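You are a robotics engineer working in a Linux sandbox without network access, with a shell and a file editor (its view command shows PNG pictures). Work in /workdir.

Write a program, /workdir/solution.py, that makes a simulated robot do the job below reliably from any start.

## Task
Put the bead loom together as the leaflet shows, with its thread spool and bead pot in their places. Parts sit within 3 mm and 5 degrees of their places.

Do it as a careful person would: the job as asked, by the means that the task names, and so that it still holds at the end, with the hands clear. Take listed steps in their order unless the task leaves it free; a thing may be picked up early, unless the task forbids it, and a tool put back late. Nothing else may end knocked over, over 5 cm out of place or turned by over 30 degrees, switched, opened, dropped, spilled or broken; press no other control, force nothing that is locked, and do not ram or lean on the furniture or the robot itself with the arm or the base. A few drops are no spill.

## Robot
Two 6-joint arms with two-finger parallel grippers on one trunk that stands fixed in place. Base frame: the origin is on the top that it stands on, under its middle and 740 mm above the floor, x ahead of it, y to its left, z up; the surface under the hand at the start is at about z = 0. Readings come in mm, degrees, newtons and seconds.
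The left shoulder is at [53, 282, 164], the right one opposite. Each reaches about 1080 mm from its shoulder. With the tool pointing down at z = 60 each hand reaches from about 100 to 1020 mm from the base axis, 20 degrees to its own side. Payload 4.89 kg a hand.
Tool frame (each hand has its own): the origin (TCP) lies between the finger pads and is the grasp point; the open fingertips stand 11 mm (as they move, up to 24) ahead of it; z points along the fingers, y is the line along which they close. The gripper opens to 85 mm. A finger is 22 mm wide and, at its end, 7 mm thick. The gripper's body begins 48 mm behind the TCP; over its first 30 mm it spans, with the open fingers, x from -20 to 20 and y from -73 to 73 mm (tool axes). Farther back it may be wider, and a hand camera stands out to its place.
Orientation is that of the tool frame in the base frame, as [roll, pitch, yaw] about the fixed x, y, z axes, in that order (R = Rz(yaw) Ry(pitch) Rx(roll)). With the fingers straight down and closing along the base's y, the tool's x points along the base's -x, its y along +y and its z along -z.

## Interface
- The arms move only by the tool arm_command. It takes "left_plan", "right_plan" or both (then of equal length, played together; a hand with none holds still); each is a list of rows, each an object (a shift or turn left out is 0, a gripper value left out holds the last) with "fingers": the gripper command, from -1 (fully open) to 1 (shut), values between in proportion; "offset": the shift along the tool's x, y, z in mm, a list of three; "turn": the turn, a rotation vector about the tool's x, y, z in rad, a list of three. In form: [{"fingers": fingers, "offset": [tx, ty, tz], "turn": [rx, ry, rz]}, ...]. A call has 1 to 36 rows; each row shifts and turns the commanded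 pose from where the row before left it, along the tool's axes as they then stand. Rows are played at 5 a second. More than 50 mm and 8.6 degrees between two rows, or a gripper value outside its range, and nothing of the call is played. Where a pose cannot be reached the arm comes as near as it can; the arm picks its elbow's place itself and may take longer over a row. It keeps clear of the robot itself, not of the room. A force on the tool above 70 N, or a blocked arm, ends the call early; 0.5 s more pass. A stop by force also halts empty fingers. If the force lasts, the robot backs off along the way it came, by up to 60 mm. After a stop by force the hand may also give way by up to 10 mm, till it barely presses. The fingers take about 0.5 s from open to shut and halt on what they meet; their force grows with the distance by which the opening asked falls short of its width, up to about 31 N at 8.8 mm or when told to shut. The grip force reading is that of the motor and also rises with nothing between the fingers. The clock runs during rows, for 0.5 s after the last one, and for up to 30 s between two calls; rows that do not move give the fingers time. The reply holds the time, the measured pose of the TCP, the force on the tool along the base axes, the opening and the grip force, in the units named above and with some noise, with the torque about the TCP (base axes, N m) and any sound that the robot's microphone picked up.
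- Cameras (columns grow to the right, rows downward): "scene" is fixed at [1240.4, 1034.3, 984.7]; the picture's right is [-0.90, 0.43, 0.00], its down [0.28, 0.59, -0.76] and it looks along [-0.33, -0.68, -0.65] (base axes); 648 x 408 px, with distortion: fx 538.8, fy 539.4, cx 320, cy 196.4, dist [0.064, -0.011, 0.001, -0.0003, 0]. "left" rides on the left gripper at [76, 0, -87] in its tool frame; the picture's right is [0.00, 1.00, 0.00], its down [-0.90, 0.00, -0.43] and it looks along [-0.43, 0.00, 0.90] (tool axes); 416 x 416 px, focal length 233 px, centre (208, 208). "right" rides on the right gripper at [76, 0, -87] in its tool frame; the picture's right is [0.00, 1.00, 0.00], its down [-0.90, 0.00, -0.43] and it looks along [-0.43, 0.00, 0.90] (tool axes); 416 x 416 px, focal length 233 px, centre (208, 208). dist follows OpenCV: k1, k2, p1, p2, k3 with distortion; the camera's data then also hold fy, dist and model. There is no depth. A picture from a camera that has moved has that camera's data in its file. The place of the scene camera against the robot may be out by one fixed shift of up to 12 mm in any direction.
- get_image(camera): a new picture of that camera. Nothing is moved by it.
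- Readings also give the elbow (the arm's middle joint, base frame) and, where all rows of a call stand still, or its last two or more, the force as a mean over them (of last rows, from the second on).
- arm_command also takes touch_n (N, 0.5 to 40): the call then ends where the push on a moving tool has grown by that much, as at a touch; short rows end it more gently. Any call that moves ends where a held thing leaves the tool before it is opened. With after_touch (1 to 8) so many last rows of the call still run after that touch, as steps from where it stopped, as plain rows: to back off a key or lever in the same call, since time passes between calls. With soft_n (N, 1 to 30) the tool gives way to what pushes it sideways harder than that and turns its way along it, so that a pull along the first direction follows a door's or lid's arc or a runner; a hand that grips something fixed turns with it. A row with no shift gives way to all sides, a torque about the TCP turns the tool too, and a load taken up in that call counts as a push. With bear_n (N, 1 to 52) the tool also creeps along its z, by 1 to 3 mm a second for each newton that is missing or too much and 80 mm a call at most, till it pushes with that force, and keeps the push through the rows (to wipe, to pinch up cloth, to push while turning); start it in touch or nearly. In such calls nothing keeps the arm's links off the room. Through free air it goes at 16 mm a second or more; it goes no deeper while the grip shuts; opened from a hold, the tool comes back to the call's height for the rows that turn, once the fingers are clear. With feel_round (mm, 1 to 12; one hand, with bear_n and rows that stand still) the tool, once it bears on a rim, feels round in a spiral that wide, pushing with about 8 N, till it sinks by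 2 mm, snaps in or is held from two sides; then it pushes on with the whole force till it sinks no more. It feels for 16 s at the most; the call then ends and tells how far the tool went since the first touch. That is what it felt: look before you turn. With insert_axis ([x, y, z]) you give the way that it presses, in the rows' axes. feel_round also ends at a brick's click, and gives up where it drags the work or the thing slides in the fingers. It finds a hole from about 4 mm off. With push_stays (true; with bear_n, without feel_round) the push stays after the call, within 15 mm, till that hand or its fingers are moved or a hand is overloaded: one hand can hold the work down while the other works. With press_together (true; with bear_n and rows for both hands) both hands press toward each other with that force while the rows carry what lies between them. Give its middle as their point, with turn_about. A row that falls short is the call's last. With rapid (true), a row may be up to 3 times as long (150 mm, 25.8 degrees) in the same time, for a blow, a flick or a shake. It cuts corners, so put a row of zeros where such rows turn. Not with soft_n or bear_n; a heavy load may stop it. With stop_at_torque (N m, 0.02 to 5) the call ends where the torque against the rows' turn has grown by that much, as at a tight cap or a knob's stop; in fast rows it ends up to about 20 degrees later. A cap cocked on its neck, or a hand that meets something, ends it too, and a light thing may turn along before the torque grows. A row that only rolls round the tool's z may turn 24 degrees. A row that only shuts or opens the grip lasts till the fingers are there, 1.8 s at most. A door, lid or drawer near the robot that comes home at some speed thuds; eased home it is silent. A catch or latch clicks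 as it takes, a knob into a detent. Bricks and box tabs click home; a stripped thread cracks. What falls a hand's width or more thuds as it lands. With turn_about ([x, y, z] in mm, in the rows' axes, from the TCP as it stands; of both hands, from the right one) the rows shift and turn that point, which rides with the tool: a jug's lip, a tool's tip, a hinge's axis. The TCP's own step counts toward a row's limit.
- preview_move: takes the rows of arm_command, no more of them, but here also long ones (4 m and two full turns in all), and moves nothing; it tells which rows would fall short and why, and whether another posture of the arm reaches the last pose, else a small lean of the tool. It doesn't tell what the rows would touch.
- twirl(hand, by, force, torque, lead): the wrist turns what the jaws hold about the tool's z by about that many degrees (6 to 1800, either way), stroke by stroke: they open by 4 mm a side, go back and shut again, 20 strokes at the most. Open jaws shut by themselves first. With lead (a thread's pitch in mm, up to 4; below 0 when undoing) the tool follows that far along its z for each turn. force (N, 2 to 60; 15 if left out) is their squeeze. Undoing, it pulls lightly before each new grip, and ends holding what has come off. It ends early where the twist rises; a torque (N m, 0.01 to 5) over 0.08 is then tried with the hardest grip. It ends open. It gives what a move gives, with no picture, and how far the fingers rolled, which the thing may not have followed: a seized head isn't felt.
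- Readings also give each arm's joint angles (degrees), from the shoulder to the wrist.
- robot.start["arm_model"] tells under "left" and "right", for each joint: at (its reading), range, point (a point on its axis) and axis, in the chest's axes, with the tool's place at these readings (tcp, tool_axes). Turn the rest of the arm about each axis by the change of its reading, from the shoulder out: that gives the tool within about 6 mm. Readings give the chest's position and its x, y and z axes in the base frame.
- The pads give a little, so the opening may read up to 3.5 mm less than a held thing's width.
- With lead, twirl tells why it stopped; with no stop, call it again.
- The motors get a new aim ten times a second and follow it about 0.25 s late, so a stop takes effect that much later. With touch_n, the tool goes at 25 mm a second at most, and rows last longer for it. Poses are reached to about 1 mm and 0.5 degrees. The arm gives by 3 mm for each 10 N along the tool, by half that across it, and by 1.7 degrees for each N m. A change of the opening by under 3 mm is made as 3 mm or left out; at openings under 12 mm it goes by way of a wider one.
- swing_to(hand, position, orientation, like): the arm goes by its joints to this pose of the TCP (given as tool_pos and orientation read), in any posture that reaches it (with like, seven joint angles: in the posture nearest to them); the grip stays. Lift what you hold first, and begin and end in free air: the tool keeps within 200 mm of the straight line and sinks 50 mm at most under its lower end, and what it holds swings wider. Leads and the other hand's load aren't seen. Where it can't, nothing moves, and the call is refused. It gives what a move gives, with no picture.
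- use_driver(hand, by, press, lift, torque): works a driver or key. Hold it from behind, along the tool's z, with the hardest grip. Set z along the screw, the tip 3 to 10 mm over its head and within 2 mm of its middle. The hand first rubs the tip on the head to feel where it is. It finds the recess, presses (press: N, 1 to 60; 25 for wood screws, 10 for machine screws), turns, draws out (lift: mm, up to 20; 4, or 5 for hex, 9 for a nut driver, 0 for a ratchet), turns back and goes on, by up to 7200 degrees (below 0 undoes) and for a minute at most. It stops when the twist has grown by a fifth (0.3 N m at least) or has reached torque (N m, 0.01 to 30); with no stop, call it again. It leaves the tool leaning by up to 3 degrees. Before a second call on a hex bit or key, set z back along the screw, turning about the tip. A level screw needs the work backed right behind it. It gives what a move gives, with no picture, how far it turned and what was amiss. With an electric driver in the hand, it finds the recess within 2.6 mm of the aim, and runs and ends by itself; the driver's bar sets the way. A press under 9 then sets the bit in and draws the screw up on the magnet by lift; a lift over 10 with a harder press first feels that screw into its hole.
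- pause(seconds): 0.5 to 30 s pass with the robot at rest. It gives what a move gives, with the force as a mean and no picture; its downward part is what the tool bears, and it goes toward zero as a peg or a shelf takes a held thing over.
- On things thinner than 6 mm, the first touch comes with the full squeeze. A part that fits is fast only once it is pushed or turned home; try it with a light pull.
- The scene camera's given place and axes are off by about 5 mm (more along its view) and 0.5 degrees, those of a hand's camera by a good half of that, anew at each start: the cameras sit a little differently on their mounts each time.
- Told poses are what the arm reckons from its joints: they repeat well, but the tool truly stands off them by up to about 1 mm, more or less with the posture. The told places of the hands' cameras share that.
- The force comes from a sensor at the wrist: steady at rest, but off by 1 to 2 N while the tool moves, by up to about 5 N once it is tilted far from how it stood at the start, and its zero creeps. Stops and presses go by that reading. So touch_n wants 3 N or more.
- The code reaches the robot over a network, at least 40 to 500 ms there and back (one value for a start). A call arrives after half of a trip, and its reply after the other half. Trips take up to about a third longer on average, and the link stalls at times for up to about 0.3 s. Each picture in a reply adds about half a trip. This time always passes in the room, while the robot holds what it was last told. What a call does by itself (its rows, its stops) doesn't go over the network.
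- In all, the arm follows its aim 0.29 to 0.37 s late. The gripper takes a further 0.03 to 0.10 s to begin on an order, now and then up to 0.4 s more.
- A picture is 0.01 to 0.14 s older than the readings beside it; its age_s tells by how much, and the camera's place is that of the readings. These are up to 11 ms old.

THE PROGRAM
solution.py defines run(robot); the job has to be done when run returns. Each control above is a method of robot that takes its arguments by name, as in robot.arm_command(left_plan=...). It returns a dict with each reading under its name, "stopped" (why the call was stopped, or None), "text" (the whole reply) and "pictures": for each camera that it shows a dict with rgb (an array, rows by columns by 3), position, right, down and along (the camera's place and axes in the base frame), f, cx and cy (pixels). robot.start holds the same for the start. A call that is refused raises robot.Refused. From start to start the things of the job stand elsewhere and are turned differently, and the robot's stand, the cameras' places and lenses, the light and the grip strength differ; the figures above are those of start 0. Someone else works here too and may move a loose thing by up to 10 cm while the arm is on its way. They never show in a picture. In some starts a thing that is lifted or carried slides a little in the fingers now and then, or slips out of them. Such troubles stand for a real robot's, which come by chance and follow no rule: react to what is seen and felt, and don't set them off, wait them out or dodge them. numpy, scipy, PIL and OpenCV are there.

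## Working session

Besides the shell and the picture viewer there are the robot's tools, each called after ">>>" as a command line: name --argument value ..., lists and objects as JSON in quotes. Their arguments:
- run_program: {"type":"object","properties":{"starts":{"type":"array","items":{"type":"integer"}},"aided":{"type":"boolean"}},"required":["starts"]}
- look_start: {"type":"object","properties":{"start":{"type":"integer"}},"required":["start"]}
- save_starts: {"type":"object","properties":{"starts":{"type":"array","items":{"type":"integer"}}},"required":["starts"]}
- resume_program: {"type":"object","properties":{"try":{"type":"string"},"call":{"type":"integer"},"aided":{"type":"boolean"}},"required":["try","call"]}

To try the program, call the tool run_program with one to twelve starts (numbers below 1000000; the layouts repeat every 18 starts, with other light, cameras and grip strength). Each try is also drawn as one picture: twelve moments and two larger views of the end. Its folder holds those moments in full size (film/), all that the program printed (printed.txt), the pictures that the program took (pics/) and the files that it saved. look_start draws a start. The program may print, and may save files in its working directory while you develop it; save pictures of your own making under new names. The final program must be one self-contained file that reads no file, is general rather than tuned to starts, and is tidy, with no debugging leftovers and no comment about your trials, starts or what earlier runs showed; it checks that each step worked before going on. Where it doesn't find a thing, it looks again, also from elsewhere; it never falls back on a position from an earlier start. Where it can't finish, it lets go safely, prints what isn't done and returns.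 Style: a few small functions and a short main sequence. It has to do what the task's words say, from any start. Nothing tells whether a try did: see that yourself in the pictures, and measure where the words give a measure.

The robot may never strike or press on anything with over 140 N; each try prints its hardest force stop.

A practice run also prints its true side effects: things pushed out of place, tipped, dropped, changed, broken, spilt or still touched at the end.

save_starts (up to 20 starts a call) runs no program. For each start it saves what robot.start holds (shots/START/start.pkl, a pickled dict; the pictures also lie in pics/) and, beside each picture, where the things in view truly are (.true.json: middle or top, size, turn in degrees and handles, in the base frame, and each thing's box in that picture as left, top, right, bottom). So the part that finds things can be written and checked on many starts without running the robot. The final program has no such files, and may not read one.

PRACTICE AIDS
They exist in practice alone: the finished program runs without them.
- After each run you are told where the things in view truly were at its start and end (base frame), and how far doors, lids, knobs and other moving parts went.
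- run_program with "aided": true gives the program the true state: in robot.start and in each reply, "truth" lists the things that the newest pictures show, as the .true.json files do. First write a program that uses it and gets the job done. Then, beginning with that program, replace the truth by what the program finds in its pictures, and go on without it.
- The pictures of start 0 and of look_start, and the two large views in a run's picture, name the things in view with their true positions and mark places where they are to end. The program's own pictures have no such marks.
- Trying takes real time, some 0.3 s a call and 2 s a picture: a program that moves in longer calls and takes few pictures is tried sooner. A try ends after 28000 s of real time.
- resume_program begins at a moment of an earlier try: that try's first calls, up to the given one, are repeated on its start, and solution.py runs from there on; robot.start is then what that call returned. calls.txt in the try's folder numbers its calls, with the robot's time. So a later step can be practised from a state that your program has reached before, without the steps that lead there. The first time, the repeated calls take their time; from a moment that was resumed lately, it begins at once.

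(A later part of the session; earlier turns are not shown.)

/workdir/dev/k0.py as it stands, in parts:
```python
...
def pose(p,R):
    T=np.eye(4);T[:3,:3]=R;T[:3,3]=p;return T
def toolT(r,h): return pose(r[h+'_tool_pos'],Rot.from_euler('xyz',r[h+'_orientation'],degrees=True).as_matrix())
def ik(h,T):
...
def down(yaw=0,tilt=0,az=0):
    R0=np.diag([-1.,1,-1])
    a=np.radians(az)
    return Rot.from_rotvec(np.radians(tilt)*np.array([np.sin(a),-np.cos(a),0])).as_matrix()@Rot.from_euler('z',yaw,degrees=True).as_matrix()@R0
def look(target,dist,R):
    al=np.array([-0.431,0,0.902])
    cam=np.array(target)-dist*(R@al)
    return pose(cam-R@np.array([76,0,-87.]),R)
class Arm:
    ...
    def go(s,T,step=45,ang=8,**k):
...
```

View /workdir/runs/003_start4/film.png

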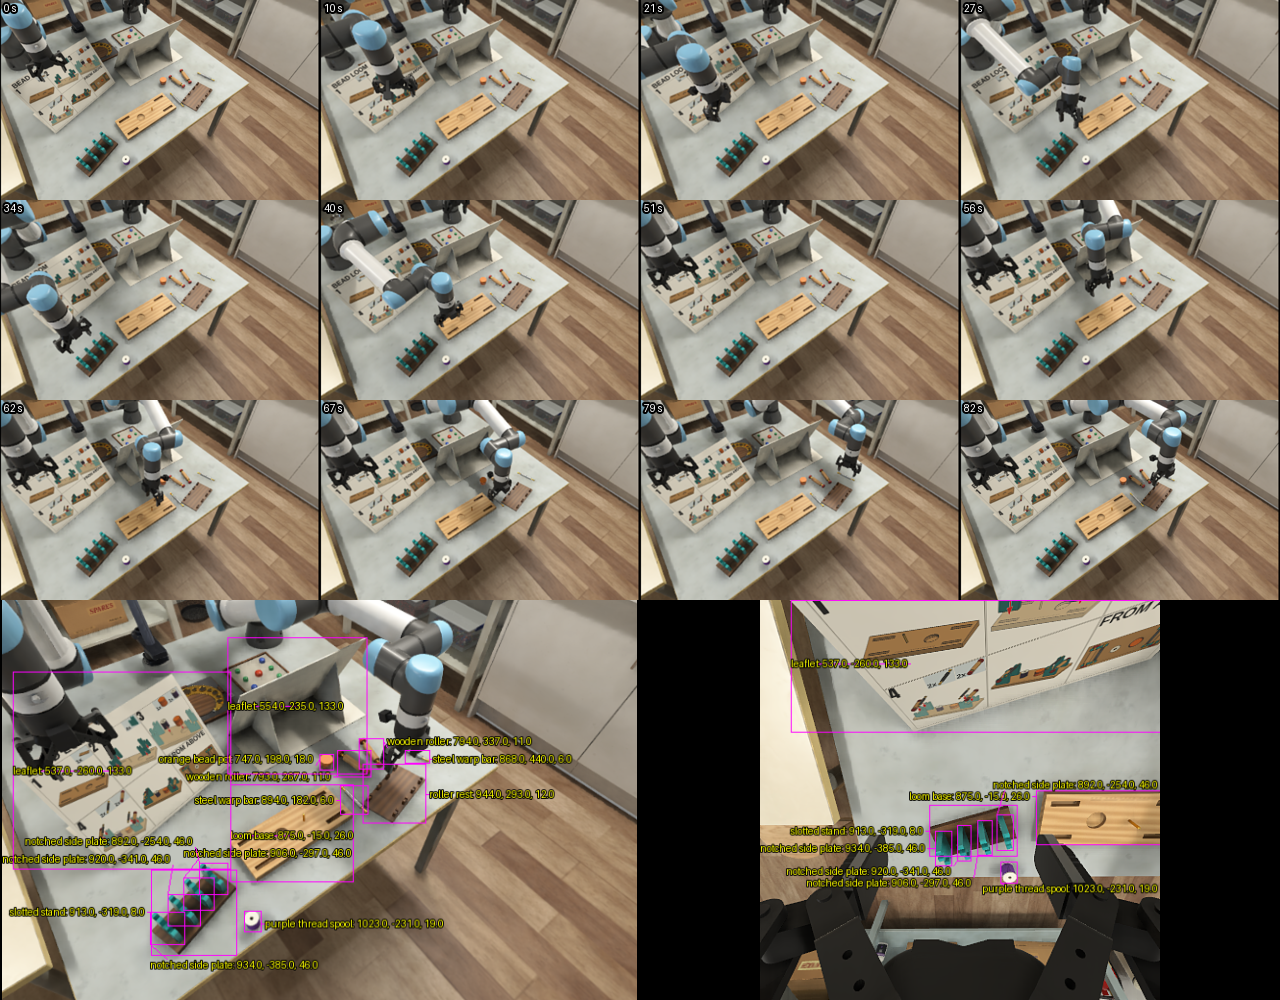

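```bash
cd /workdir; cat > dev/sheet.py <<'E'
import pickle,sys,cv2,numpy as np
def sheet(shots,names,out,cols=2,scale=1.6):
    ims=[]
    for n in names:
        s=[x for x in shots if x['name']==n][0]
        im=cv2.resize(s['pic']['rgb'][:,:,::-1],None,fx=scale,fy=scale,interpolation=cv2.INTER_CUBIC)
        cv2.putText(im,n,(5,25),0,0.8,(0,255,255),2);ims.append(im)
    while len(ims)%cols: ims.append(ims[0]*0)
    cv2.imwrite(out,np.vstack([np.hstack(ims[i:i+cols]) for i in range(0,len(ims),cols)]))
if __name__=='__main__':
    sheet(pickle.load(open(sys.argv[1],'rb')),sys.argv[3:],sys.argv[2])
E
python3 dev/sheet.py runs/003_start4/shots.pkl v/a.png leaf2 leaf3 pl1 pl3;python3 dev/sheet.py runs/003_start4/shots.pkl v/b.png b0 b1 b3 lb1;python3 dev/sheet.py runs/003_start4/shots.pkl v/c.png bar roller pot rest
```

```text
(no output)
```

View /workdir/v/a.png

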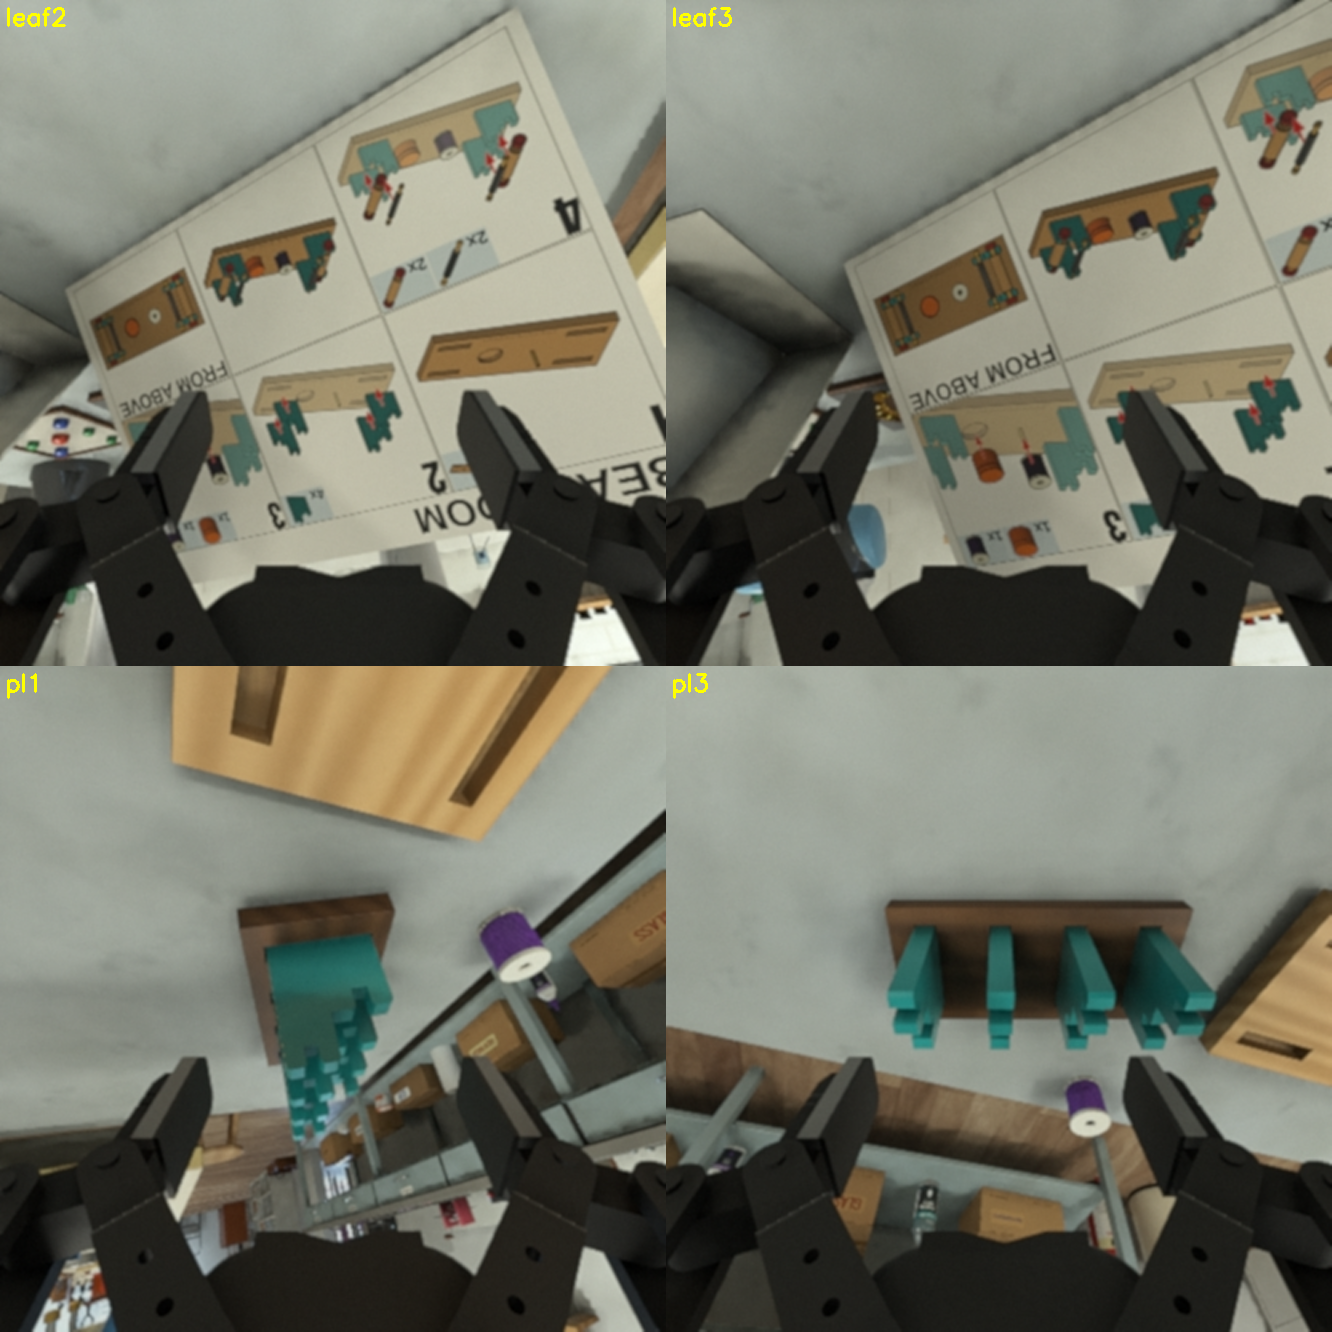

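View /workdir/v/b.png

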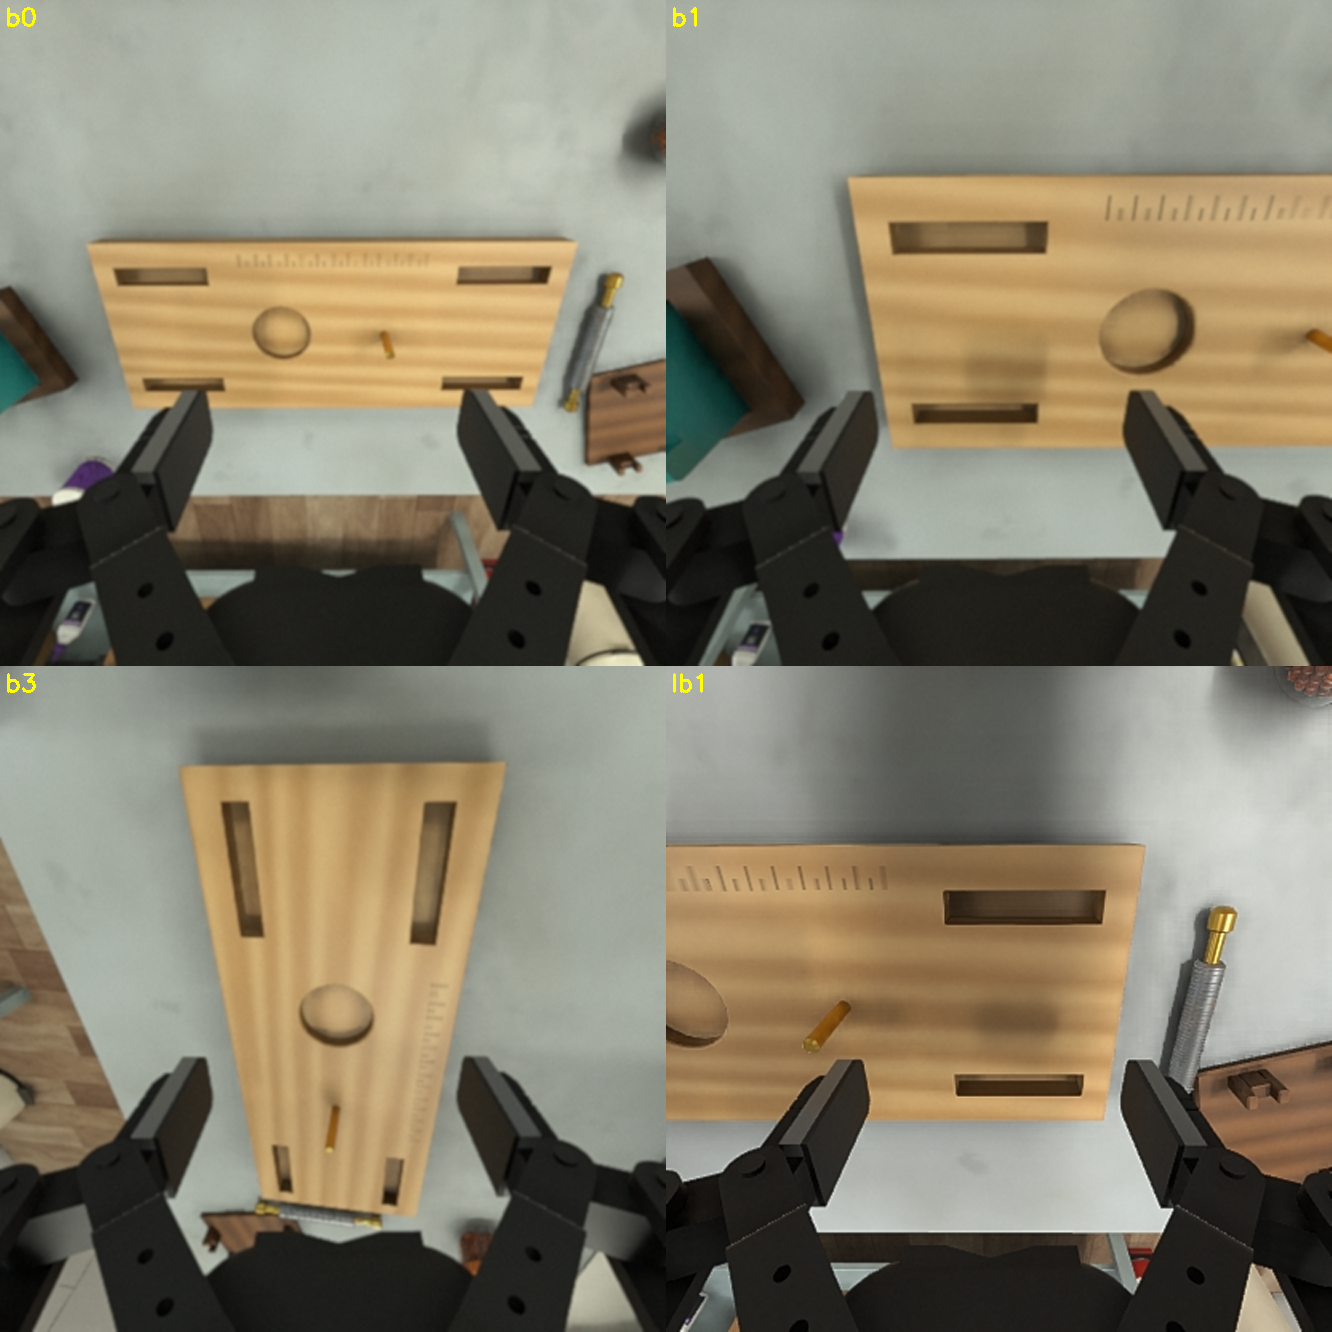

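View /workdir/v/c.png

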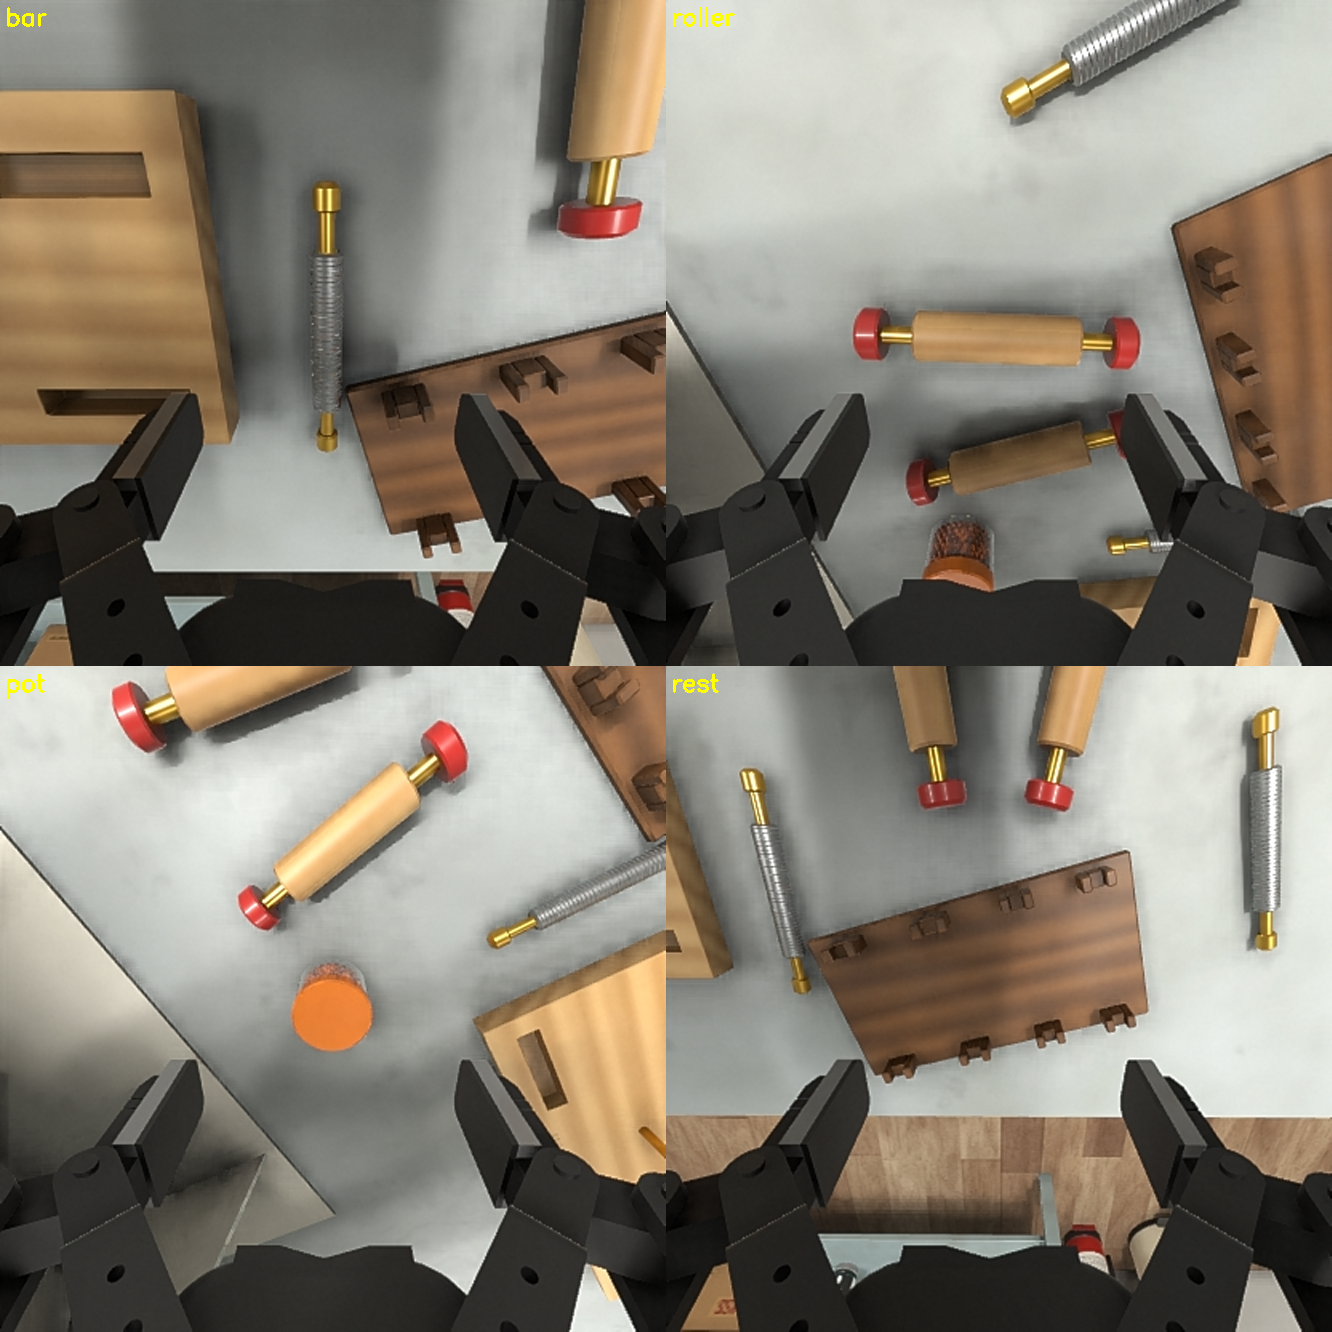

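```bash
cd /workdir; cat > dev/x2.py <<'E'
def run(robot):
    shots=[]
    R=Arm(robot,'right');L=Arm(robot,'left')
    import builtins
    def snap(a,name):
        r=robot.get_image(camera=a.h)
        shots.append(dict(name=name,hand=a.h,pic=r['pictures'][a.h],T=toolT(last(),a.h),TT={h:toolT(last(),h) for h in('left','right')},gap={h:last()[h+'_finger_gap'] for h in('left','right')},truth=r.get('truth')))
        pickle.dump(shots,open('shots.pkl','wb'))
    def last(): return max(R.last,L.last,key=lambda r:r['time'])
    def grip(a,f):
        a.last=robot.arm_command(**{a.h+'_plan':[{'fingers':f},{},{}]})
        print('grip',f,a.last[a.h+'_finger_gap'],a.last[a.h+'_gripper_force'],a.last[a.h+'_force'])
    def up(a,z=330):
        T=a.T.copy();T[2,3]=z;a.go(T)
    up(R,400);up(L,400)
    # gripper seen from the other hand
    R.go(pose([780,-70,300],down(90)))
    L.go(look([780,-70,350],230,down(-90,55,-90)));snap(L,'g85')
    for f in (-0.5,0,0.25,0.5,0.7):
        grip(R,f);snap(L,'g%.2f'%f)
    R.go(pose([780,-70,300],down(0)));snap(L,'gside')
    grip(R,-1)
    L.go(pose([700,350,400],down(0)))
    # base views for calibration
    for i,(yaw,t,az,d,p) in enumerate([(0,0,0,220,(875,-50)),(90,0,0,200,(850,-70)),(-90,15,20,200,(850,-80)),(150,0,0,200,(850,-80)),(45,15,20,170,(875,-60))]):
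        R.go(look([p[0],p[1],16],d+40,down(yaw,t,az)));snap(R,'b%d'%i)
    R.go(look([1023,-231,20],200,down(0,22,10)));snap(R,'sp0')
    R.go(look([1023,-231,20],130,down(0,28,10)));snap(R,'sp1')
    R.go(pose([860,-254,200],down(18)))
    R.go(pose([892,-254,150],down(18)));snap(R,'pre')
    grip(R,0.2)
    R.go(pose([892,-254,78],down(18)),step=10);snap(R,'at')
    grip(R,1);snap(R,'held0')
    R.go(pose([892,-254,150],down(18)),step=10);snap(R,'held1')
    R.go(pose([800,-70,300],down(0)))
    L.go(look([800,-70,270],170,down(-90,62,-90)));snap(L,'side0')
    L.go(look([800,-70,270],130,down(-90,62,-90)));snap(L,'side1')
    R.go(pose([800,-70,300],down(30)));snap(L,'side2')
    R.go(pose([800,-70,300],down(-30)));snap(L,'side3')
    L.go(pose([700,350,400],down(0)))
    R.go(pose([832,-123,200],down(90)))
    R.go(pose([832,-123,105],down(90)),step=20);snap(R,'over')
    R.go(pose([832,-123,70],down(90)),step=4,touch_n=6);print(R.last['text'])
    R.T=toolT(R.last,'right');snap(R,'in')
E
cat dev/k0.py dev/x2.py > solution.py
python3 - <<'E'
import sys; sys.path.insert(0,'/workdir/dev')
from k0 import *
l=[('g','left',look([780,-70,350],230,down(-90,55,-90))),('s','left',look([800,-70,270],170,down(-90,62,-90))),('s','left',look([800,-70,270],130,down(-90,62,-90))),('sp','right',look([1023,-231,20],200,down(0,22,10))),('sp','right',look([1023,-231,20],130,down(0,28,10))),('r','right',pose([780,-70,300],down(90))),('r','right',pose([800,-70,300],down(90))),('r','right',pose([892,-254,150],down(18)))]
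for i,(yaw,t,az,d,p) in enumerate([(0,0,0,220,(875,-50)),(90,0,0,200,(850,-70)),(-90,15,20,200,(850,-80)),(150,0,0,200,(850,-80)),(45,15,20,170,(875,-60))]): l.append(('b','right',look([p[0],p[1],16],d+40,down(yaw,t,az))))
for n,h,T in l:
    r=ik(h,T)
    if r is None: print(n,None);continue
    q,p=r
    f=(590-p[2][0])/(p[3][0]-p[2][0])
    print(n,T[:3,3].round(),q.round(),'elbow',p[2].round(),'w1',p[3].round(),'z at 590',(p[2]+f*(p[3]-p[2])).round())
E
```

```text
g [780.  42. 400.] [  4.  34.   0.  54.  93.  35. -84.] elbow [298. 398. 516.] w1 [689. 373. 530.] z at 590 [590. 379. 526.]
s [800. -13. 304.] [  6.  41.   0.  62. 115.  29. -76.] elbow [337. 381. 484.] w1 [717. 338. 396.] z at 590 [590. 353. 426.]
s [800. -53. 302.] [  9.  44.   0.  59. 120.  29. -70.] elbow [349. 365. 471.] w1 [727. 302. 386.] z at 590 [590. 325. 417.]
sp [ 979. -237.  103.] [  2.  59.   0.  45. 126.  87.   3.] elbow [ 422. -399.  385.] w1 [ 802. -383.  290.] z at 590 [ 590. -392.  343.]
sp [1027. -234.   56.] [  2.  68.   0.  37. 133.  86.   3.] elbow [ 453. -398.  325.] w1 [ 831. -384.  223.] z at 590 [ 590. -393.  288.]
r [780. -70. 300.] [ 16.  46.   0.  32.  78.  90. -74.] elbow [ 352. -327.  459.] w1 [ 720. -220.  542.] z at 590 [ 590. -258.  513.]
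r [800. -70. 300.] [ 16.  51.   0.  22.  73.  90. -74.] elbow [ 378. -322.  429.] w1 [ 739. -220.  542.] z at 590 [ 590. -262.  496.]
r [ 892. -254.  150.] [  2.  55.   0.  38.  93.  90. -16.] elbow [ 406. -400.  411.] w1 [ 797. -385.  392.] z at 590 [ 590. -393.  402.]
b [839. -50. 164.] [16. 58.  0. 30. 88. 90. 16.] elbow [ 403. -311.  390.] w1 [ 779. -200.  406.] z at 590 [ 590. -256.  397.]
b [850. -97. 145.] [ 13.  56.   0.  37.  92.  90. -77.] elbow [ 400. -333.  404.] w1 [ 782. -244.  387.] z at 590 [ 590. -289.  396.]
b [818. -64. 143.] [ 16.  44.   0.  64. 123.  89. 106.] elbow [ 341. -334.  471.] w1 [ 700. -234.  351.] z at 590 [ 590. -265.  388.]
b [874. -94. 145.] [  13.   62.    0.   25.   87.   90. -137.] elbow [ 424. -328.  364.] w1 [ 805. -240.  387.] z at 590 [ 590. -290.  374.]
b [840. -79. 112.] [ 14.  47.   0.  63. 125.  88. -31.] elbow [ 361. -337.  452.] w1 [ 719. -247.  320.] z at 590 [ 590. -280.  367.]
```

```bash
cd /workdir; python3 - <<'E'
s=open('dev/x2.py').read()
s=s.replace("look([780,-70,350],230,down(-90,55,-90))","look([780,-70,350],250,down(-90,55,-90))")
s=s.replace("look([800,-70,270],170,down(-90,62,-90))","look([800,-70,270],215,down(-90,62,-90))").replace("look([800,-70,270],130,down(-90,62,-90))","look([800,-70,320],205,down(-90,50,-90))")
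s=s.replace("look([1023,-231,20],130,down(0,28,10))","look([1023,-231,20],160,down(0,28,10))")
open('dev/x2.py','w').write(s)
import sys; sys.path.insert(0,'/workdir/dev')
from k0 import *
print(look([800,-70,320],205,down(-90,50,-90))[:3,3],look([800,-70,270],215,down(-90,62,-90))[:3,3])
E
cat dev/k0.py dev/x2.py > solution.py
```

```text
[800.          12.94505234 373.47085577] [800.          32.2373297  305.48627257]
```

>>> run_program --starts '[4]' --aided true

```text
start 4: the program ran to its end; ended at 84 s after 58 calls; force stops 0; side effects: none; picture: runs/004_start4/film.png
truly, at the start (base frame, mm): loom base middle [875.0, -15.0, 26.0], turned -90.0 degrees; notched side plate middle [934.0, -385.0, 46.0], turned 18.0 degrees; notched side plate middle [920.0, -341.0, 46.0], turned 18.0 degrees; notched side plate middle [906.0, -297.0, 46.0], turned 18.0 degrees; notched side plate middle [892.0, -254.0, 46.0], turned 18.0 degrees; wooden roller middle [794.0, 337.0, 11.0], turned 78.0 degrees; steel warp bar middle [894.0, 182.0, 6.0], turned -90.0 degrees; wooden roller middle [793.0, 267.0, 11.0], turned -82.0 degrees; steel warp bar middle [868.0, 440.0, 6.0], turned -73.0 degrees; purple thread spool middle [1023.0, -231.0, 19.0], turned 141.0 degrees; orange bead pot middle [747.0, 198.0, 18.0], turned 24.0 degrees; leaflet middle [537.0, -260.0, 133.0], turned 106.0 degrees; leaflet middle [554.0, 235.0, 133.0], turned -90.0 degrees; blue gemstone middle [308.0, 217.0, 13.0], turned -90.0 degrees; slotted stand middle [913.0, -319.0, 8.0], turned 108.0 degrees; green gemstone middle [250.0, 216.0, 12.0], turned -90.0 degrees
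truly, at the end (base frame, mm): loom base middle [875.0, -15.0, 26.0], turned -90.0 degrees; notched side plate middle [934.0, -385.0, 46.0], turned 18.0 degrees; notched side plate middle [920.0, -341.0, 46.0], turned 18.0 degrees; notched side plate middle [906.0, -297.0, 46.0], turned 18.0 degrees; notched side plate middle [892.0, -254.0, 46.0], turned 18.0 degrees; wooden roller middle [794.0, 337.0, 11.0], turned 78.0 degrees; steel warp bar middle [894.0, 182.0, 6.0], turned -90.0 degrees; wooden roller middle [793.0, 267.0, 11.0], turned -82.0 degrees; steel warp bar middle [868.0, 440.0, 6.0], turned -73.0 degrees; purple thread spool middle [1023.0, -231.0, 19.0], turned 141.0 degrees; orange bead pot middle [747.0, 198.0, 18.0], turned 24.0 degrees; slotted stand middle [913.0, -319.0, 8.0], turned 108.0 degrees; leaflet middle [554.0, 235.0, 133.0], turned -90.0 degrees
45] stop None q [15.0, 56.0, 0.0, 44.3, 127.5, 87.3, 157.2] [ 15.   56.    0.   44.1 127.4  87.3 157.2] []
grip 1 0.0 35.0 [-2.1, -0.6, 0.0]
right t 59.5 err [  5.5 205.6  77.6] [  37.82    7.09 -155.45] stop None q [14.8, 48.1, 0.0, 49.5, 124.9, 87.2, 157.0] [ 14.8  48.1   0.   49.4 124.7  87.2 157. ] []
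right t 61.8 err [ 164.  -130.    83.2] [  38.09    6.43 -153.67] stop None q [3.3, 60.9, 0.0, 1.3, 88.9, 82.0, 163.0] [  3.3  60.2   0.    2.8  89.7  82.  163. ] []
left t 65.7 err [-0.5  0.6  0.1] [-0.1  -0.09  0.18] stop None q [3.0, 38.6, 0.0, 64.4, 109.3, 28.1, -83.0] [  3.   38.6   0.   64.3 109.1  28.1 -83.2] []
left t 67.3 err [0.3 0.4 0.1] [-0.   0.  -0.2] stop None q [6.7, 39.6, 0.0, 46.8, 94.1, 40.4, -80.0] [  6.7  39.7   0.   46.7  94.   40.4 -80. ] []
right t 69.3 err [ 163.5 -130.    83.1] [  37.94    6.68 -153.84] stop None q [3.3, 60.1, 0.0, 3.1, 89.7, 81.9, 133.1] [  3.3  60.2   0.    2.8  89.5  81.9 133.1] []
right t 71.5 err [ 164.2 -130.4   83.2] [  35.87    0.46 -136.62] stop None q [3.3, 60.9, 0.0, 1.5, 89.0, 82.0, 175.3] [  3.3  60.3   0.    2.6  89.6  82.  175.2] []
left t 75.3 err [ 0.1  0.5 -0.3] [ 0.1 -0.1  0.1] stop None q [-5.8, 20.0, 0.0, 58.5, 78.6, 90.1, -5.6] [-5.8 20.   0.  58.5 78.6 90.1 -5.7] []
right t 79.4 err [122.2 -38.7  72.2] [  35.82    0.7  -136.77] stop None q [6.0, 50.2, 0.0, 39.0, 116.0, 83.1, 57.8] [  6.   50.2   0.   39.  116.1  83.1  57.8] []
right t 81.5 err [163.1 -22.5  83.4] [  35.82    0.7  -136.77] stop None q [6.8, 60.9, 0.0, 31.1, 118.9, 83.4, 58.5] [  6.8  60.9   0.   31.1 118.9  83.4  58.6] []
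right t 84.1 err [178.6 -16.6  87. ] [  35.82    0.7  -136.77] stop None q [7.1, 65.9, 0.0, 25.8, 118.6, 83.6, 58.8] [  7.1  65.9   0.   25.8 118.7  83.6  58.8] []
time: 84.1
left_tool_pos: [700.1, 350.6, 399.7]
left_orientation: [179.9, 0.1, -179.9]
left_force: [0.5, 0.0, -0.9]
left_wrist_torque: [0.02, 0.05, -0.03]
left_finger_gap: 85.3
left_gripper_force: 0.1
left_joint angles: [-5.8, 20.0, 0.0, 58.5, 78.6, 90.1, -5.7]
left_elbow: [205.0, 428.0, 562.9]
right_tool_pos: [1010.6, -139.6, 157.0]
right_orientation: [153.6, 8.6, 127.8]
right_force: [-2.4, -1.0, 0.1]
right_wrist_torque: [0.15, -0.32, -0.01]
right_finger_gap: 0.0
right_gripper_force: 34.5
right_joint angles: [7.1, 65.9, 0.0, 25.8, 118.6, 83.6, 58.8]
right_elbow: [444.1, -365.1, 338.1]
right joints allow a turn about the tool's z of: [110.0, -230.0]
chest position: [0.0, 0.1, 164.1]
chest axes: [[1.0, 0.0, 0.0], [0.0, 1.0, 0.0], [0.0, 0.0, 1.0]]
```

```bash
cd /workdir; grep grip runs/004_start4/printed.txt | head -7; python3 - <<'E'
import pickle,cv2,numpy as np
S=pickle.load(open('runs/004_start4/shots.pkl','rb'))
ims=[]
for n,ax in (('g85',1),('g0.00',1),('g0.70',1),('gside',0)):
    s=[x for x in S if x['name']==n][0]; p=s['pic']; T=s['TT']['right']
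    a,z=np.meshgrid(np.arange(-110,110,0.5),np.arange(-190,40,0.5))
    P=np.zeros(a.shape+(3,));P[...,ax]=a;P[...,2]=z
    W=P@T[:3,:3].T+T[:3,3]-p['position']
    d=W@p['along']
    u=p['cx']-.5+p['f']*(W@p['right'])/d; v=p['cy']-.5+p['f']*(W@p['down'])/d
    im=cv2.remap(p['rgb'][:,:,::-1],u.astype('f4'),v.astype('f4'),cv2.INTER_CUBIC)
    im=(255*(im/255.)**0.55).astype('u1')
    for k in range(-100,101,20):
        cv2.line(im,(int((k+110)*2),0),(int((k+110)*2),6),(0,0,255));cv2.putText(im,str(k),(int((k+110)*2)-10,18),0,0.35,(0,0,255))
        for j in range(-180,40,20): cv2.circle(im,(int((k+110)*2),int((j+190)*2)),1,(0,0,255),-1)
    for j in range(-180,40,20): cv2.putText(im,str(j),(0,int((j+190)*2)+4),0,0.35,(0,0,255))
    print(n,s['gap'])
    ims.append(im)
cv2.imwrite('v/a.png',cv2.resize(np.vstack([np.hstack(ims[:2]),np.hstack(ims[2:])]),None,fx=1.3,fy=1.3))
E
```

```text
grip -0.5 64.0 0.0 [0.3, -0.2, -0.3]
grip 0 42.1 0.1 [0.2, -0.5, -0.5]
grip 0.25 32.0 0.0 [0.1, -0.6, -0.5]
grip 0.5 21.3 0.1 [0.1, -0.6, -0.4]
grip 0.7 13.3 0.0 [0.0, -0.5, -0.5]
grip -1 85.3 0.0 [-0.1, -0.6, -0.2]
grip 0.2 34.1 0.0 [-2.1, -0.3, 0.4]
g85 {'left': 85.3, 'right': 85.3}
g0.00 {'left': 85.3, 'right': 42.1}
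g0.70 {'left': 85.3, 'right': 13.3}
gside {'left': 85.3, 'right': 13.3}
```

View /workdir/v/a.png

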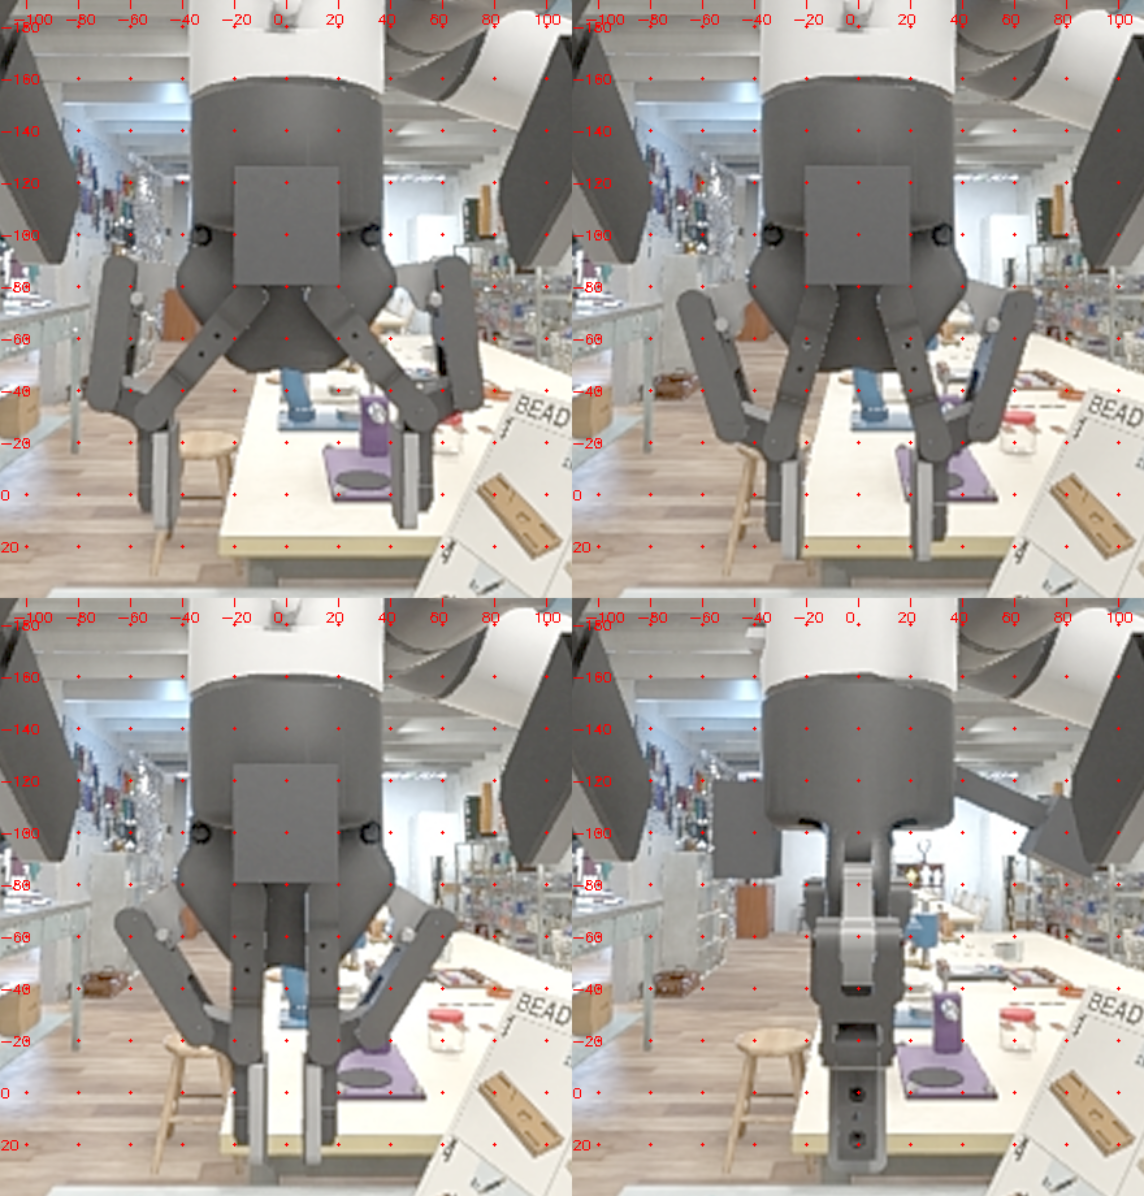

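```bash
mkdir -p /workdir/src; cd /workdir/src; cat > a_geo.py <<'E'
"""Puts the bead loom together: side plates, then spool and bead pot, then rollers and warp bars.

Things are found by fitting their known shapes to the pictures. Every grip is chosen so that the
arm clears the room both where it takes a part and where it sets it down.
Lengths are in mm, angles in degrees, poses are 4 x 4 matrices in the robot's base frame.
"""
from dataclasses import dataclass, field
from itertools import product

import cv2
import numpy as np
from scipy.spatial.transform import Rotation


# ---------------------------------------------------------------- poses

def shift(x=0.0, y=0.0, z=0.0):
    pose = np.eye(4)
    pose[:3, 3] = x, y, z
    return pose


def turn(axes, *angles):
    """A turn about the fixed axes named, in that order."""
    pose = np.eye(4)
    pose[:3, :3] = Rotation.from_euler(axes, angles, degrees=True).as_matrix()
    return pose


def inverse(pose):
    return np.linalg.inv(pose)


def carry(pose, points):
    """Points given in the frame of a pose (or of many poses), in the frame around it."""
    return points @ np.swapaxes(pose[..., :3, :3], -1, -2) + pose[..., None, :3, 3]


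def unit(vectors):
    return vectors / np.maximum(np.linalg.norm(vectors, axis=-1, keepdims=True), 1e-9)


def step_pose(step):
    """The pose for a shift and a rotation vector (rad), six numbers in all."""
    pose = shift(*step[:3])
    pose[:3, :3] = Rotation.from_rotvec(step[3:]).as_matrix()
    return pose


def step_between(start, end):
    """The shift and rotation vector (rad) that lead from one pose to another, in the first one's axes."""
    relative = inverse(start) @ end
    return np.r_[relative[:3, 3], Rotation.from_matrix(relative[:3, :3]).as_rotvec()]


def moved(pose, by):
    """A pose shifted along the base axes."""
    return shift(*by) @ pose


# ---------------------------------------------------------------- shapes

@dataclass
class Solid:
    """A box, or a cylinder about z, of one colour."""
    colour: str
    centre: np.ndarray
    half: np.ndarray
    round: bool = False

    def distance(self, points):
        away = np.abs(points - self.centre)
        if self.round:
            away = np.stack([np.hypot(away[..., 0], away[..., 1]), away[..., 2]], -1)
        away = away - self.half[-away.shape[-1]:]
        return np.linalg.norm(np.maximum(away, 0), axis=-1) + np.minimum(away.max(-1), 0)

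    def hit(self, eye, rays):
        """How far each ray runs to this solid (inf if it misses), and which face it meets."""
        eye = eye - self.centre
        rays = np.where(np.abs(rays) < 1e-9, 1e-9, rays)
        middle, spread = -eye / rays, self.half / np.abs(rays)
        if self.round:
            flat = (rays[:, :2] ** 2).sum(1)
            nearest = -(rays[:, :2] @ eye[:2]) / flat
            square = nearest ** 2 - (eye[:2] @ eye[:2] - self.half[0] ** 2) / flat
            middle[:, :2] = nearest[:, None]
            spread[:, :2] = np.where(square > 0, np.sqrt(np.abs(square)), -1)[:, None]
        enter, leave = (middle - spread).max(1), (middle + spread).min(1)
        return np.where((enter < leave) & (enter > 0), enter, np.inf), (middle - spread).argmax(1)

    def edges(self, eye, spacing):
        """Points on the edges and on the outline as seen from eye, with the edge's direction at each."""
        points, directions = [], []

        def line(middle, axis):
            count = int(np.clip(2 * self.half[axis] / spacing, 2, 40))
            along = np.eye(3)[axis]
            points.append(middle + np.outer((np.arange(count) + 0.5) / count * 2 - 1, along * self.half))
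            directions.append(np.tile(along, (count, 1)))

        if self.round:
            radius = self.half[0]
            angle = np.linspace(0, 2 * np.pi, int(np.clip(2 * np.pi * radius / spacing, 12, 60)), endpoint=False)
            ring = np.stack([np.cos(angle), np.sin(angle), 0 * angle], 1)
            for side in (-1, 1):
                points.append(radius * ring + [0, 0, side * self.half[2]])
                directions.append(np.cross([0, 0, 1], ring))
            x, y, _ = eye - self.centre
            if np.hypot(x, y) > radius:
                for side in (-1, 1):
                    grazing = np.arctan2(y, x) + side * np.arccos(radius / np.hypot(x, y))
                    line(radius * np.array([np.cos(grazing), np.sin(grazing), 0]), 2)
        else:
            for axis, a, b in product(range(3), (-1, 1), (-1, 1)):
                line(np.insert([a, b], axis, 0) * self.half, axis)
        return np.vstack(points) + self.centre, np.vstack(directions)


def box(colour, xs, ys, zs):
    ends = np.sort(np.array([xs, ys, zs], float), axis=1)
    return Solid(colour, ends.mean(1), np.diff(ends)[:, 0] / 2)


def drum(colour, diameter, zs, x=0.0):
    solid = box(colour, (x - diameter / 2, x + diameter / 2), (-diameter / 2, diameter / 2), zs)
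    solid.round = True
    return solid
E
cat > c_arm.py <<'E'


# ---------------------------------------------------------------- the arms

SIDES = {"left": np.array([1.0, -1.0, 1.0]), "right": np.ones(3)}     # the left arm mirrors the right
SHOULDER = np.array([60.0, -420.0, 164.0])
UPPER_ARM, FOREARM, SIDE_STEP, WRIST, HAND = 425.0, 392.0, 134.0, 100.0, 242.0
JOINT_LOW = np.array([-165, -90, 14, -60, 15, -168])
JOINT_HIGH = np.array([165, 107, 158, 267, 165, 168])
UP = np.array([0.0, 0.0, 1.0])
DOWN = turn("y", 180)


def arm_axes(swing):
    """The level directions along an arm and across it."""
    cos, sin = np.cos(swing), np.sin(swing)
    return np.stack([cos, sin, 0 * cos], -1), np.stack([-sin, cos, 0 * cos], -1)


def dot(a, b):
    return (a * b).sum(-1)


def joints_for(side, tools):
    """The six joint angles for each tool pose, elbow up; NaN where a pose is out of reach."""
    x, z, place = (tools[..., :3, column] * SIDES[side] for column in (0, 2, 3))
    centre = place - SHOULDER - HAND * z
    with np.errstate(invalid="ignore"):
        swing = (np.arctan2(centre[..., 1], centre[..., 0])
                 - np.arcsin(SIDE_STEP / np.hypot(centre[..., 0], centre[..., 1])))
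        along, across = arm_axes(swing)
        link = unit(np.cross(z, across))
        out, high = dot(centre - WRIST * link, along), (centre - WRIST * link)[..., 2]
        elbow = np.arccos((out ** 2 + high ** 2 - UPPER_ARM ** 2 - FOREARM ** 2) / (2 * UPPER_ARM * FOREARM))
        lift = np.arctan2(out, high) - np.arctan2(FOREARM * np.sin(elbow), UPPER_ARM + FOREARM * np.cos(elbow))
        bend = lift + elbow + np.arctan2(link[..., 2], dot(link, along))
        roll = np.arctan2(dot(np.cross(x, link), z), -dot(link, x))
        joints = np.degrees(np.stack([swing, lift, elbow, bend, np.arccos(dot(z, across)), roll], -1))
    allowed = ((joints >= JOINT_LOW) & (joints <= JOINT_HIGH)).all(-1, keepdims=True)
    return np.where(allowed, joints, np.nan)


def arm_at(side, joints):
    """The tool poses for these joint angles, and the corners of the arm from shoulder to gripper."""
    swing, lift, elbow, bend, lean, roll = np.moveaxis(np.radians(joints), -1, 0)[..., None]
    along, across = arm_axes(swing[..., 0])
    upper = UPPER_ARM * (np.sin(lift) * along + np.cos(lift) * UP)
    lower = upper + FOREARM * (np.sin(lift + elbow) * along + np.cos(lift + elbow) * UP)
    link = np.cos(bend - lift - elbow) * along + np.sin(bend - lift - elbow) * UP
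    z = np.cos(lean) * across - np.sin(lean) * np.cross(link, across)
    x = -np.cos(roll) * link - np.sin(roll) * np.cross(z, link)
    wrist = lower + SIDE_STEP * across
    centre = wrist + WRIST * link
    corners = np.stack([138 * across, upper + 138 * across, upper, lower - 15 * across, wrist + 10 * across,
                        wrist - 20 * link, centre, centre - 20 * z, centre + 110 * z], -2)
    x, z, place = x * SIDES[side], z * SIDES[side], (centre + HAND * z + SHOULDER) * SIDES[side]
    tools = np.tile(np.eye(4), x.shape[:-1] + (1, 1))
    tools[..., :3, :] = np.stack([x, np.cross(z, x), z, place], -1)
    return tools, (corners + SHOULDER) * SIDES[side]


def tip_ahead(gap):
    """How far the fingertips stand ahead of the TCP at this opening."""
    return np.sqrt(57.5 ** 2 - (gap / 2 - 5.7) ** 2) - 33.0
E
cat > ../dev/k1.py <<'E'


import pickle
def toolT(r,h): return shift(*r[h+'_tool_pos'])@turn('xyz',*r[h+'_orientation'])
def pose(p,R): return shift(*p)@R
def down(yaw=0,tilt=0,az=0): return turn('z',az)@turn('y',-tilt)@turn('z',yaw-az)@DOWN
def look(target,dist,R):
    return shift(*target)@R@shift(*(-dist*np.array([-0.431,0,0.902])-[76,0,-87.]))
class Arm:
    def __init__(s,robot,h):
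        s.r=robot;s.h=h;s.T=toolT(robot.start,h);s.last=robot.start
    def go(s,T,step=45,ang=8,**k):
        q0,q1=joints_for(s.h,s.T),joints_for(s.h,T)
        assert np.isfinite(q1).all(),T
        n=1
        while True:
            P=arm_at(s.h,np.linspace(q0,q1,n+1))[0]
            st=np.array([step_between(a,b) for a,b in zip(P,P[1:])])
            if np.linalg.norm(st[:,:3],axis=1).max()<=step and np.degrees(np.linalg.norm(st[:,3:],axis=1).max())<=ang and np.abs(q1-q0).max()/n<12: break
            n+=1
        rows=[{'offset':x[:3].tolist(),'turn':x[3:].tolist()} for x in st]
        for i in range(0,len(rows),34):
            s.last=s.r.arm_command(**{s.h+'_plan':rows[i:i+34]+([{},{}] if not k else [])},**k)
        s.T=T.copy()
        M=toolT(s.last,s.h)
        log(s.h,'t',s.last['time'],'err',np.round(M[:3,3]-T[:3,3],1),np.round(np.degrees(step_between(T,M)[3:]),2),'stop',s.last['stopped'])
        return s.last
LOG=open('log.txt','w') if 'run' in dir() or __name__!='lib' else None
def log(*a): print(*a,file=LOG,flush=True)
E
cd ..; python3 - <<'E'
s=open('dev/x2.py').read()
a=s.index("    # gripper seen");b=s.index("    # base views")
s=s[:a]+"    R.go(pose([780,-150,300],down(0)))\n    L.go(pose([700,350,400],down(0)))\n"+s[b:]
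s=s.replace("print(","log(")
s+="""    log('mean',robot.pause(seconds=0.5)['right_force'])
    grip(R,0.45);snap(R,'released')
    R.go(pose([832,-123,170],down(90)),step=20);snap(R,'after')
    R.go(pose([700,-350,350],down(0)))
    L.go(pose([800,150,250],down(0)))
    for i,(yaw,t,az,d,p) in enumerate([(0,0,0,220,(875,50)),(90,10,-20,200,(850,60)),(-90,0,0,200,(850,60)),(-150,0,0,200,(850,60)),(-45,15,-20,170,(875,30))]):
        L.go(look([p[0],p[1],16],d+40,down(yaw,t,az)));snap(L,'lb%d'%i)
    L.go(look([894,182,6],170,down(-90,0,0)));snap(L,'bar0')
    L.go(look([868,440,6],150,down(-163+180,0,0)));snap(L,'bar1')
    L.go(look([868,440,6],140,down(-73,0,0)));snap(L,'bar2')
    L.go(look([868,440,6],150,down(17-90,0,0)));snap(L,'bar3')
    L.go(look([794,337,11],160,down(78,0,0)));snap(L,'rol0')
    L.go(look([794,337,11],170,down(-12,0,0)));snap(L,'rol1')
    L.go(look([747,198,18],190,down(-90,25,-90)));snap(L,'pot0')
    L.go(look([747,198,18],170,down(-150,10,180)));snap(L,'pot1')
"""
open('dev/x3.py','w').write(s)
E
cat src/a_geo.py src/c_arm.py dev/k1.py dev/x3.py > solution.py
cat > dev/dry.py <<'E'
import sys,pickle,numpy as np
ns={'__name__':'x'}
exec(open('solution.py').read(),ns)
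import os; os.chdir('/tmp')
from scipy.spatial.transform import Rotation
class Fake:
    def __init__(s):
        s.start=pickle.load(open(f'/workdir/shots/{sys.argv[1]}/start.pkl','rb')); s.r=dict(s.start); s.T={h:ns['toolT'](s.start,h) for h in('left','right')}
    def arm_command(s,**k):
        for h in s.T:
            for row in k.get(h+'_plan',[]):
                s.T[h]=s.T[h]@ns['step_pose'](np.r_[row.get('offset',[0,0,0]),row.get('turn',[0,0,0])])
                q=ns['joints_for'](h,s.T[h]); c=ns['arm_at'](h,q)[1]
                P=np.vstack([np.linspace(a,b,30) for a,b in zip(c,c[1:])]); m=(np.abs(P[:,0]-560)<50)
                if m.any() and P[m,2].min()<315: print('low',h,s.T[h][:3,3].round(),P[m,2].min())
            s.r[h+'_tool_pos']=s.T[h][:3,3]; s.r[h+'_orientation']=Rotation.from_matrix(s.T[h][:3,:3]).as_euler('xyz',degrees=True)
        s.r['time']+=1
        return dict(s.r)
    def get_image(s,camera): return s.r
    def pause(s,seconds): return s.r
ns['run'](Fake())
E
python3 dev/dry.py 4 2>&1 | tail; tail -3 /workdir/log.txt
```

```text
low right [1003. -236.   74.] 308.4235338683856
low right [1003. -236.   74.] 308.4235338683856
low right [1003. -236.   74.] 308.4235338683856
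left t 41.0 err [-0.  0.  0.] [ 0.  0. -0.] stop None
left t 42.0 err [-0.  0.  0.] [0. 0. 0.] stop None
left t 43.0 err [-0.  0.  0.] [ 0. -0. -0.] stop None
```

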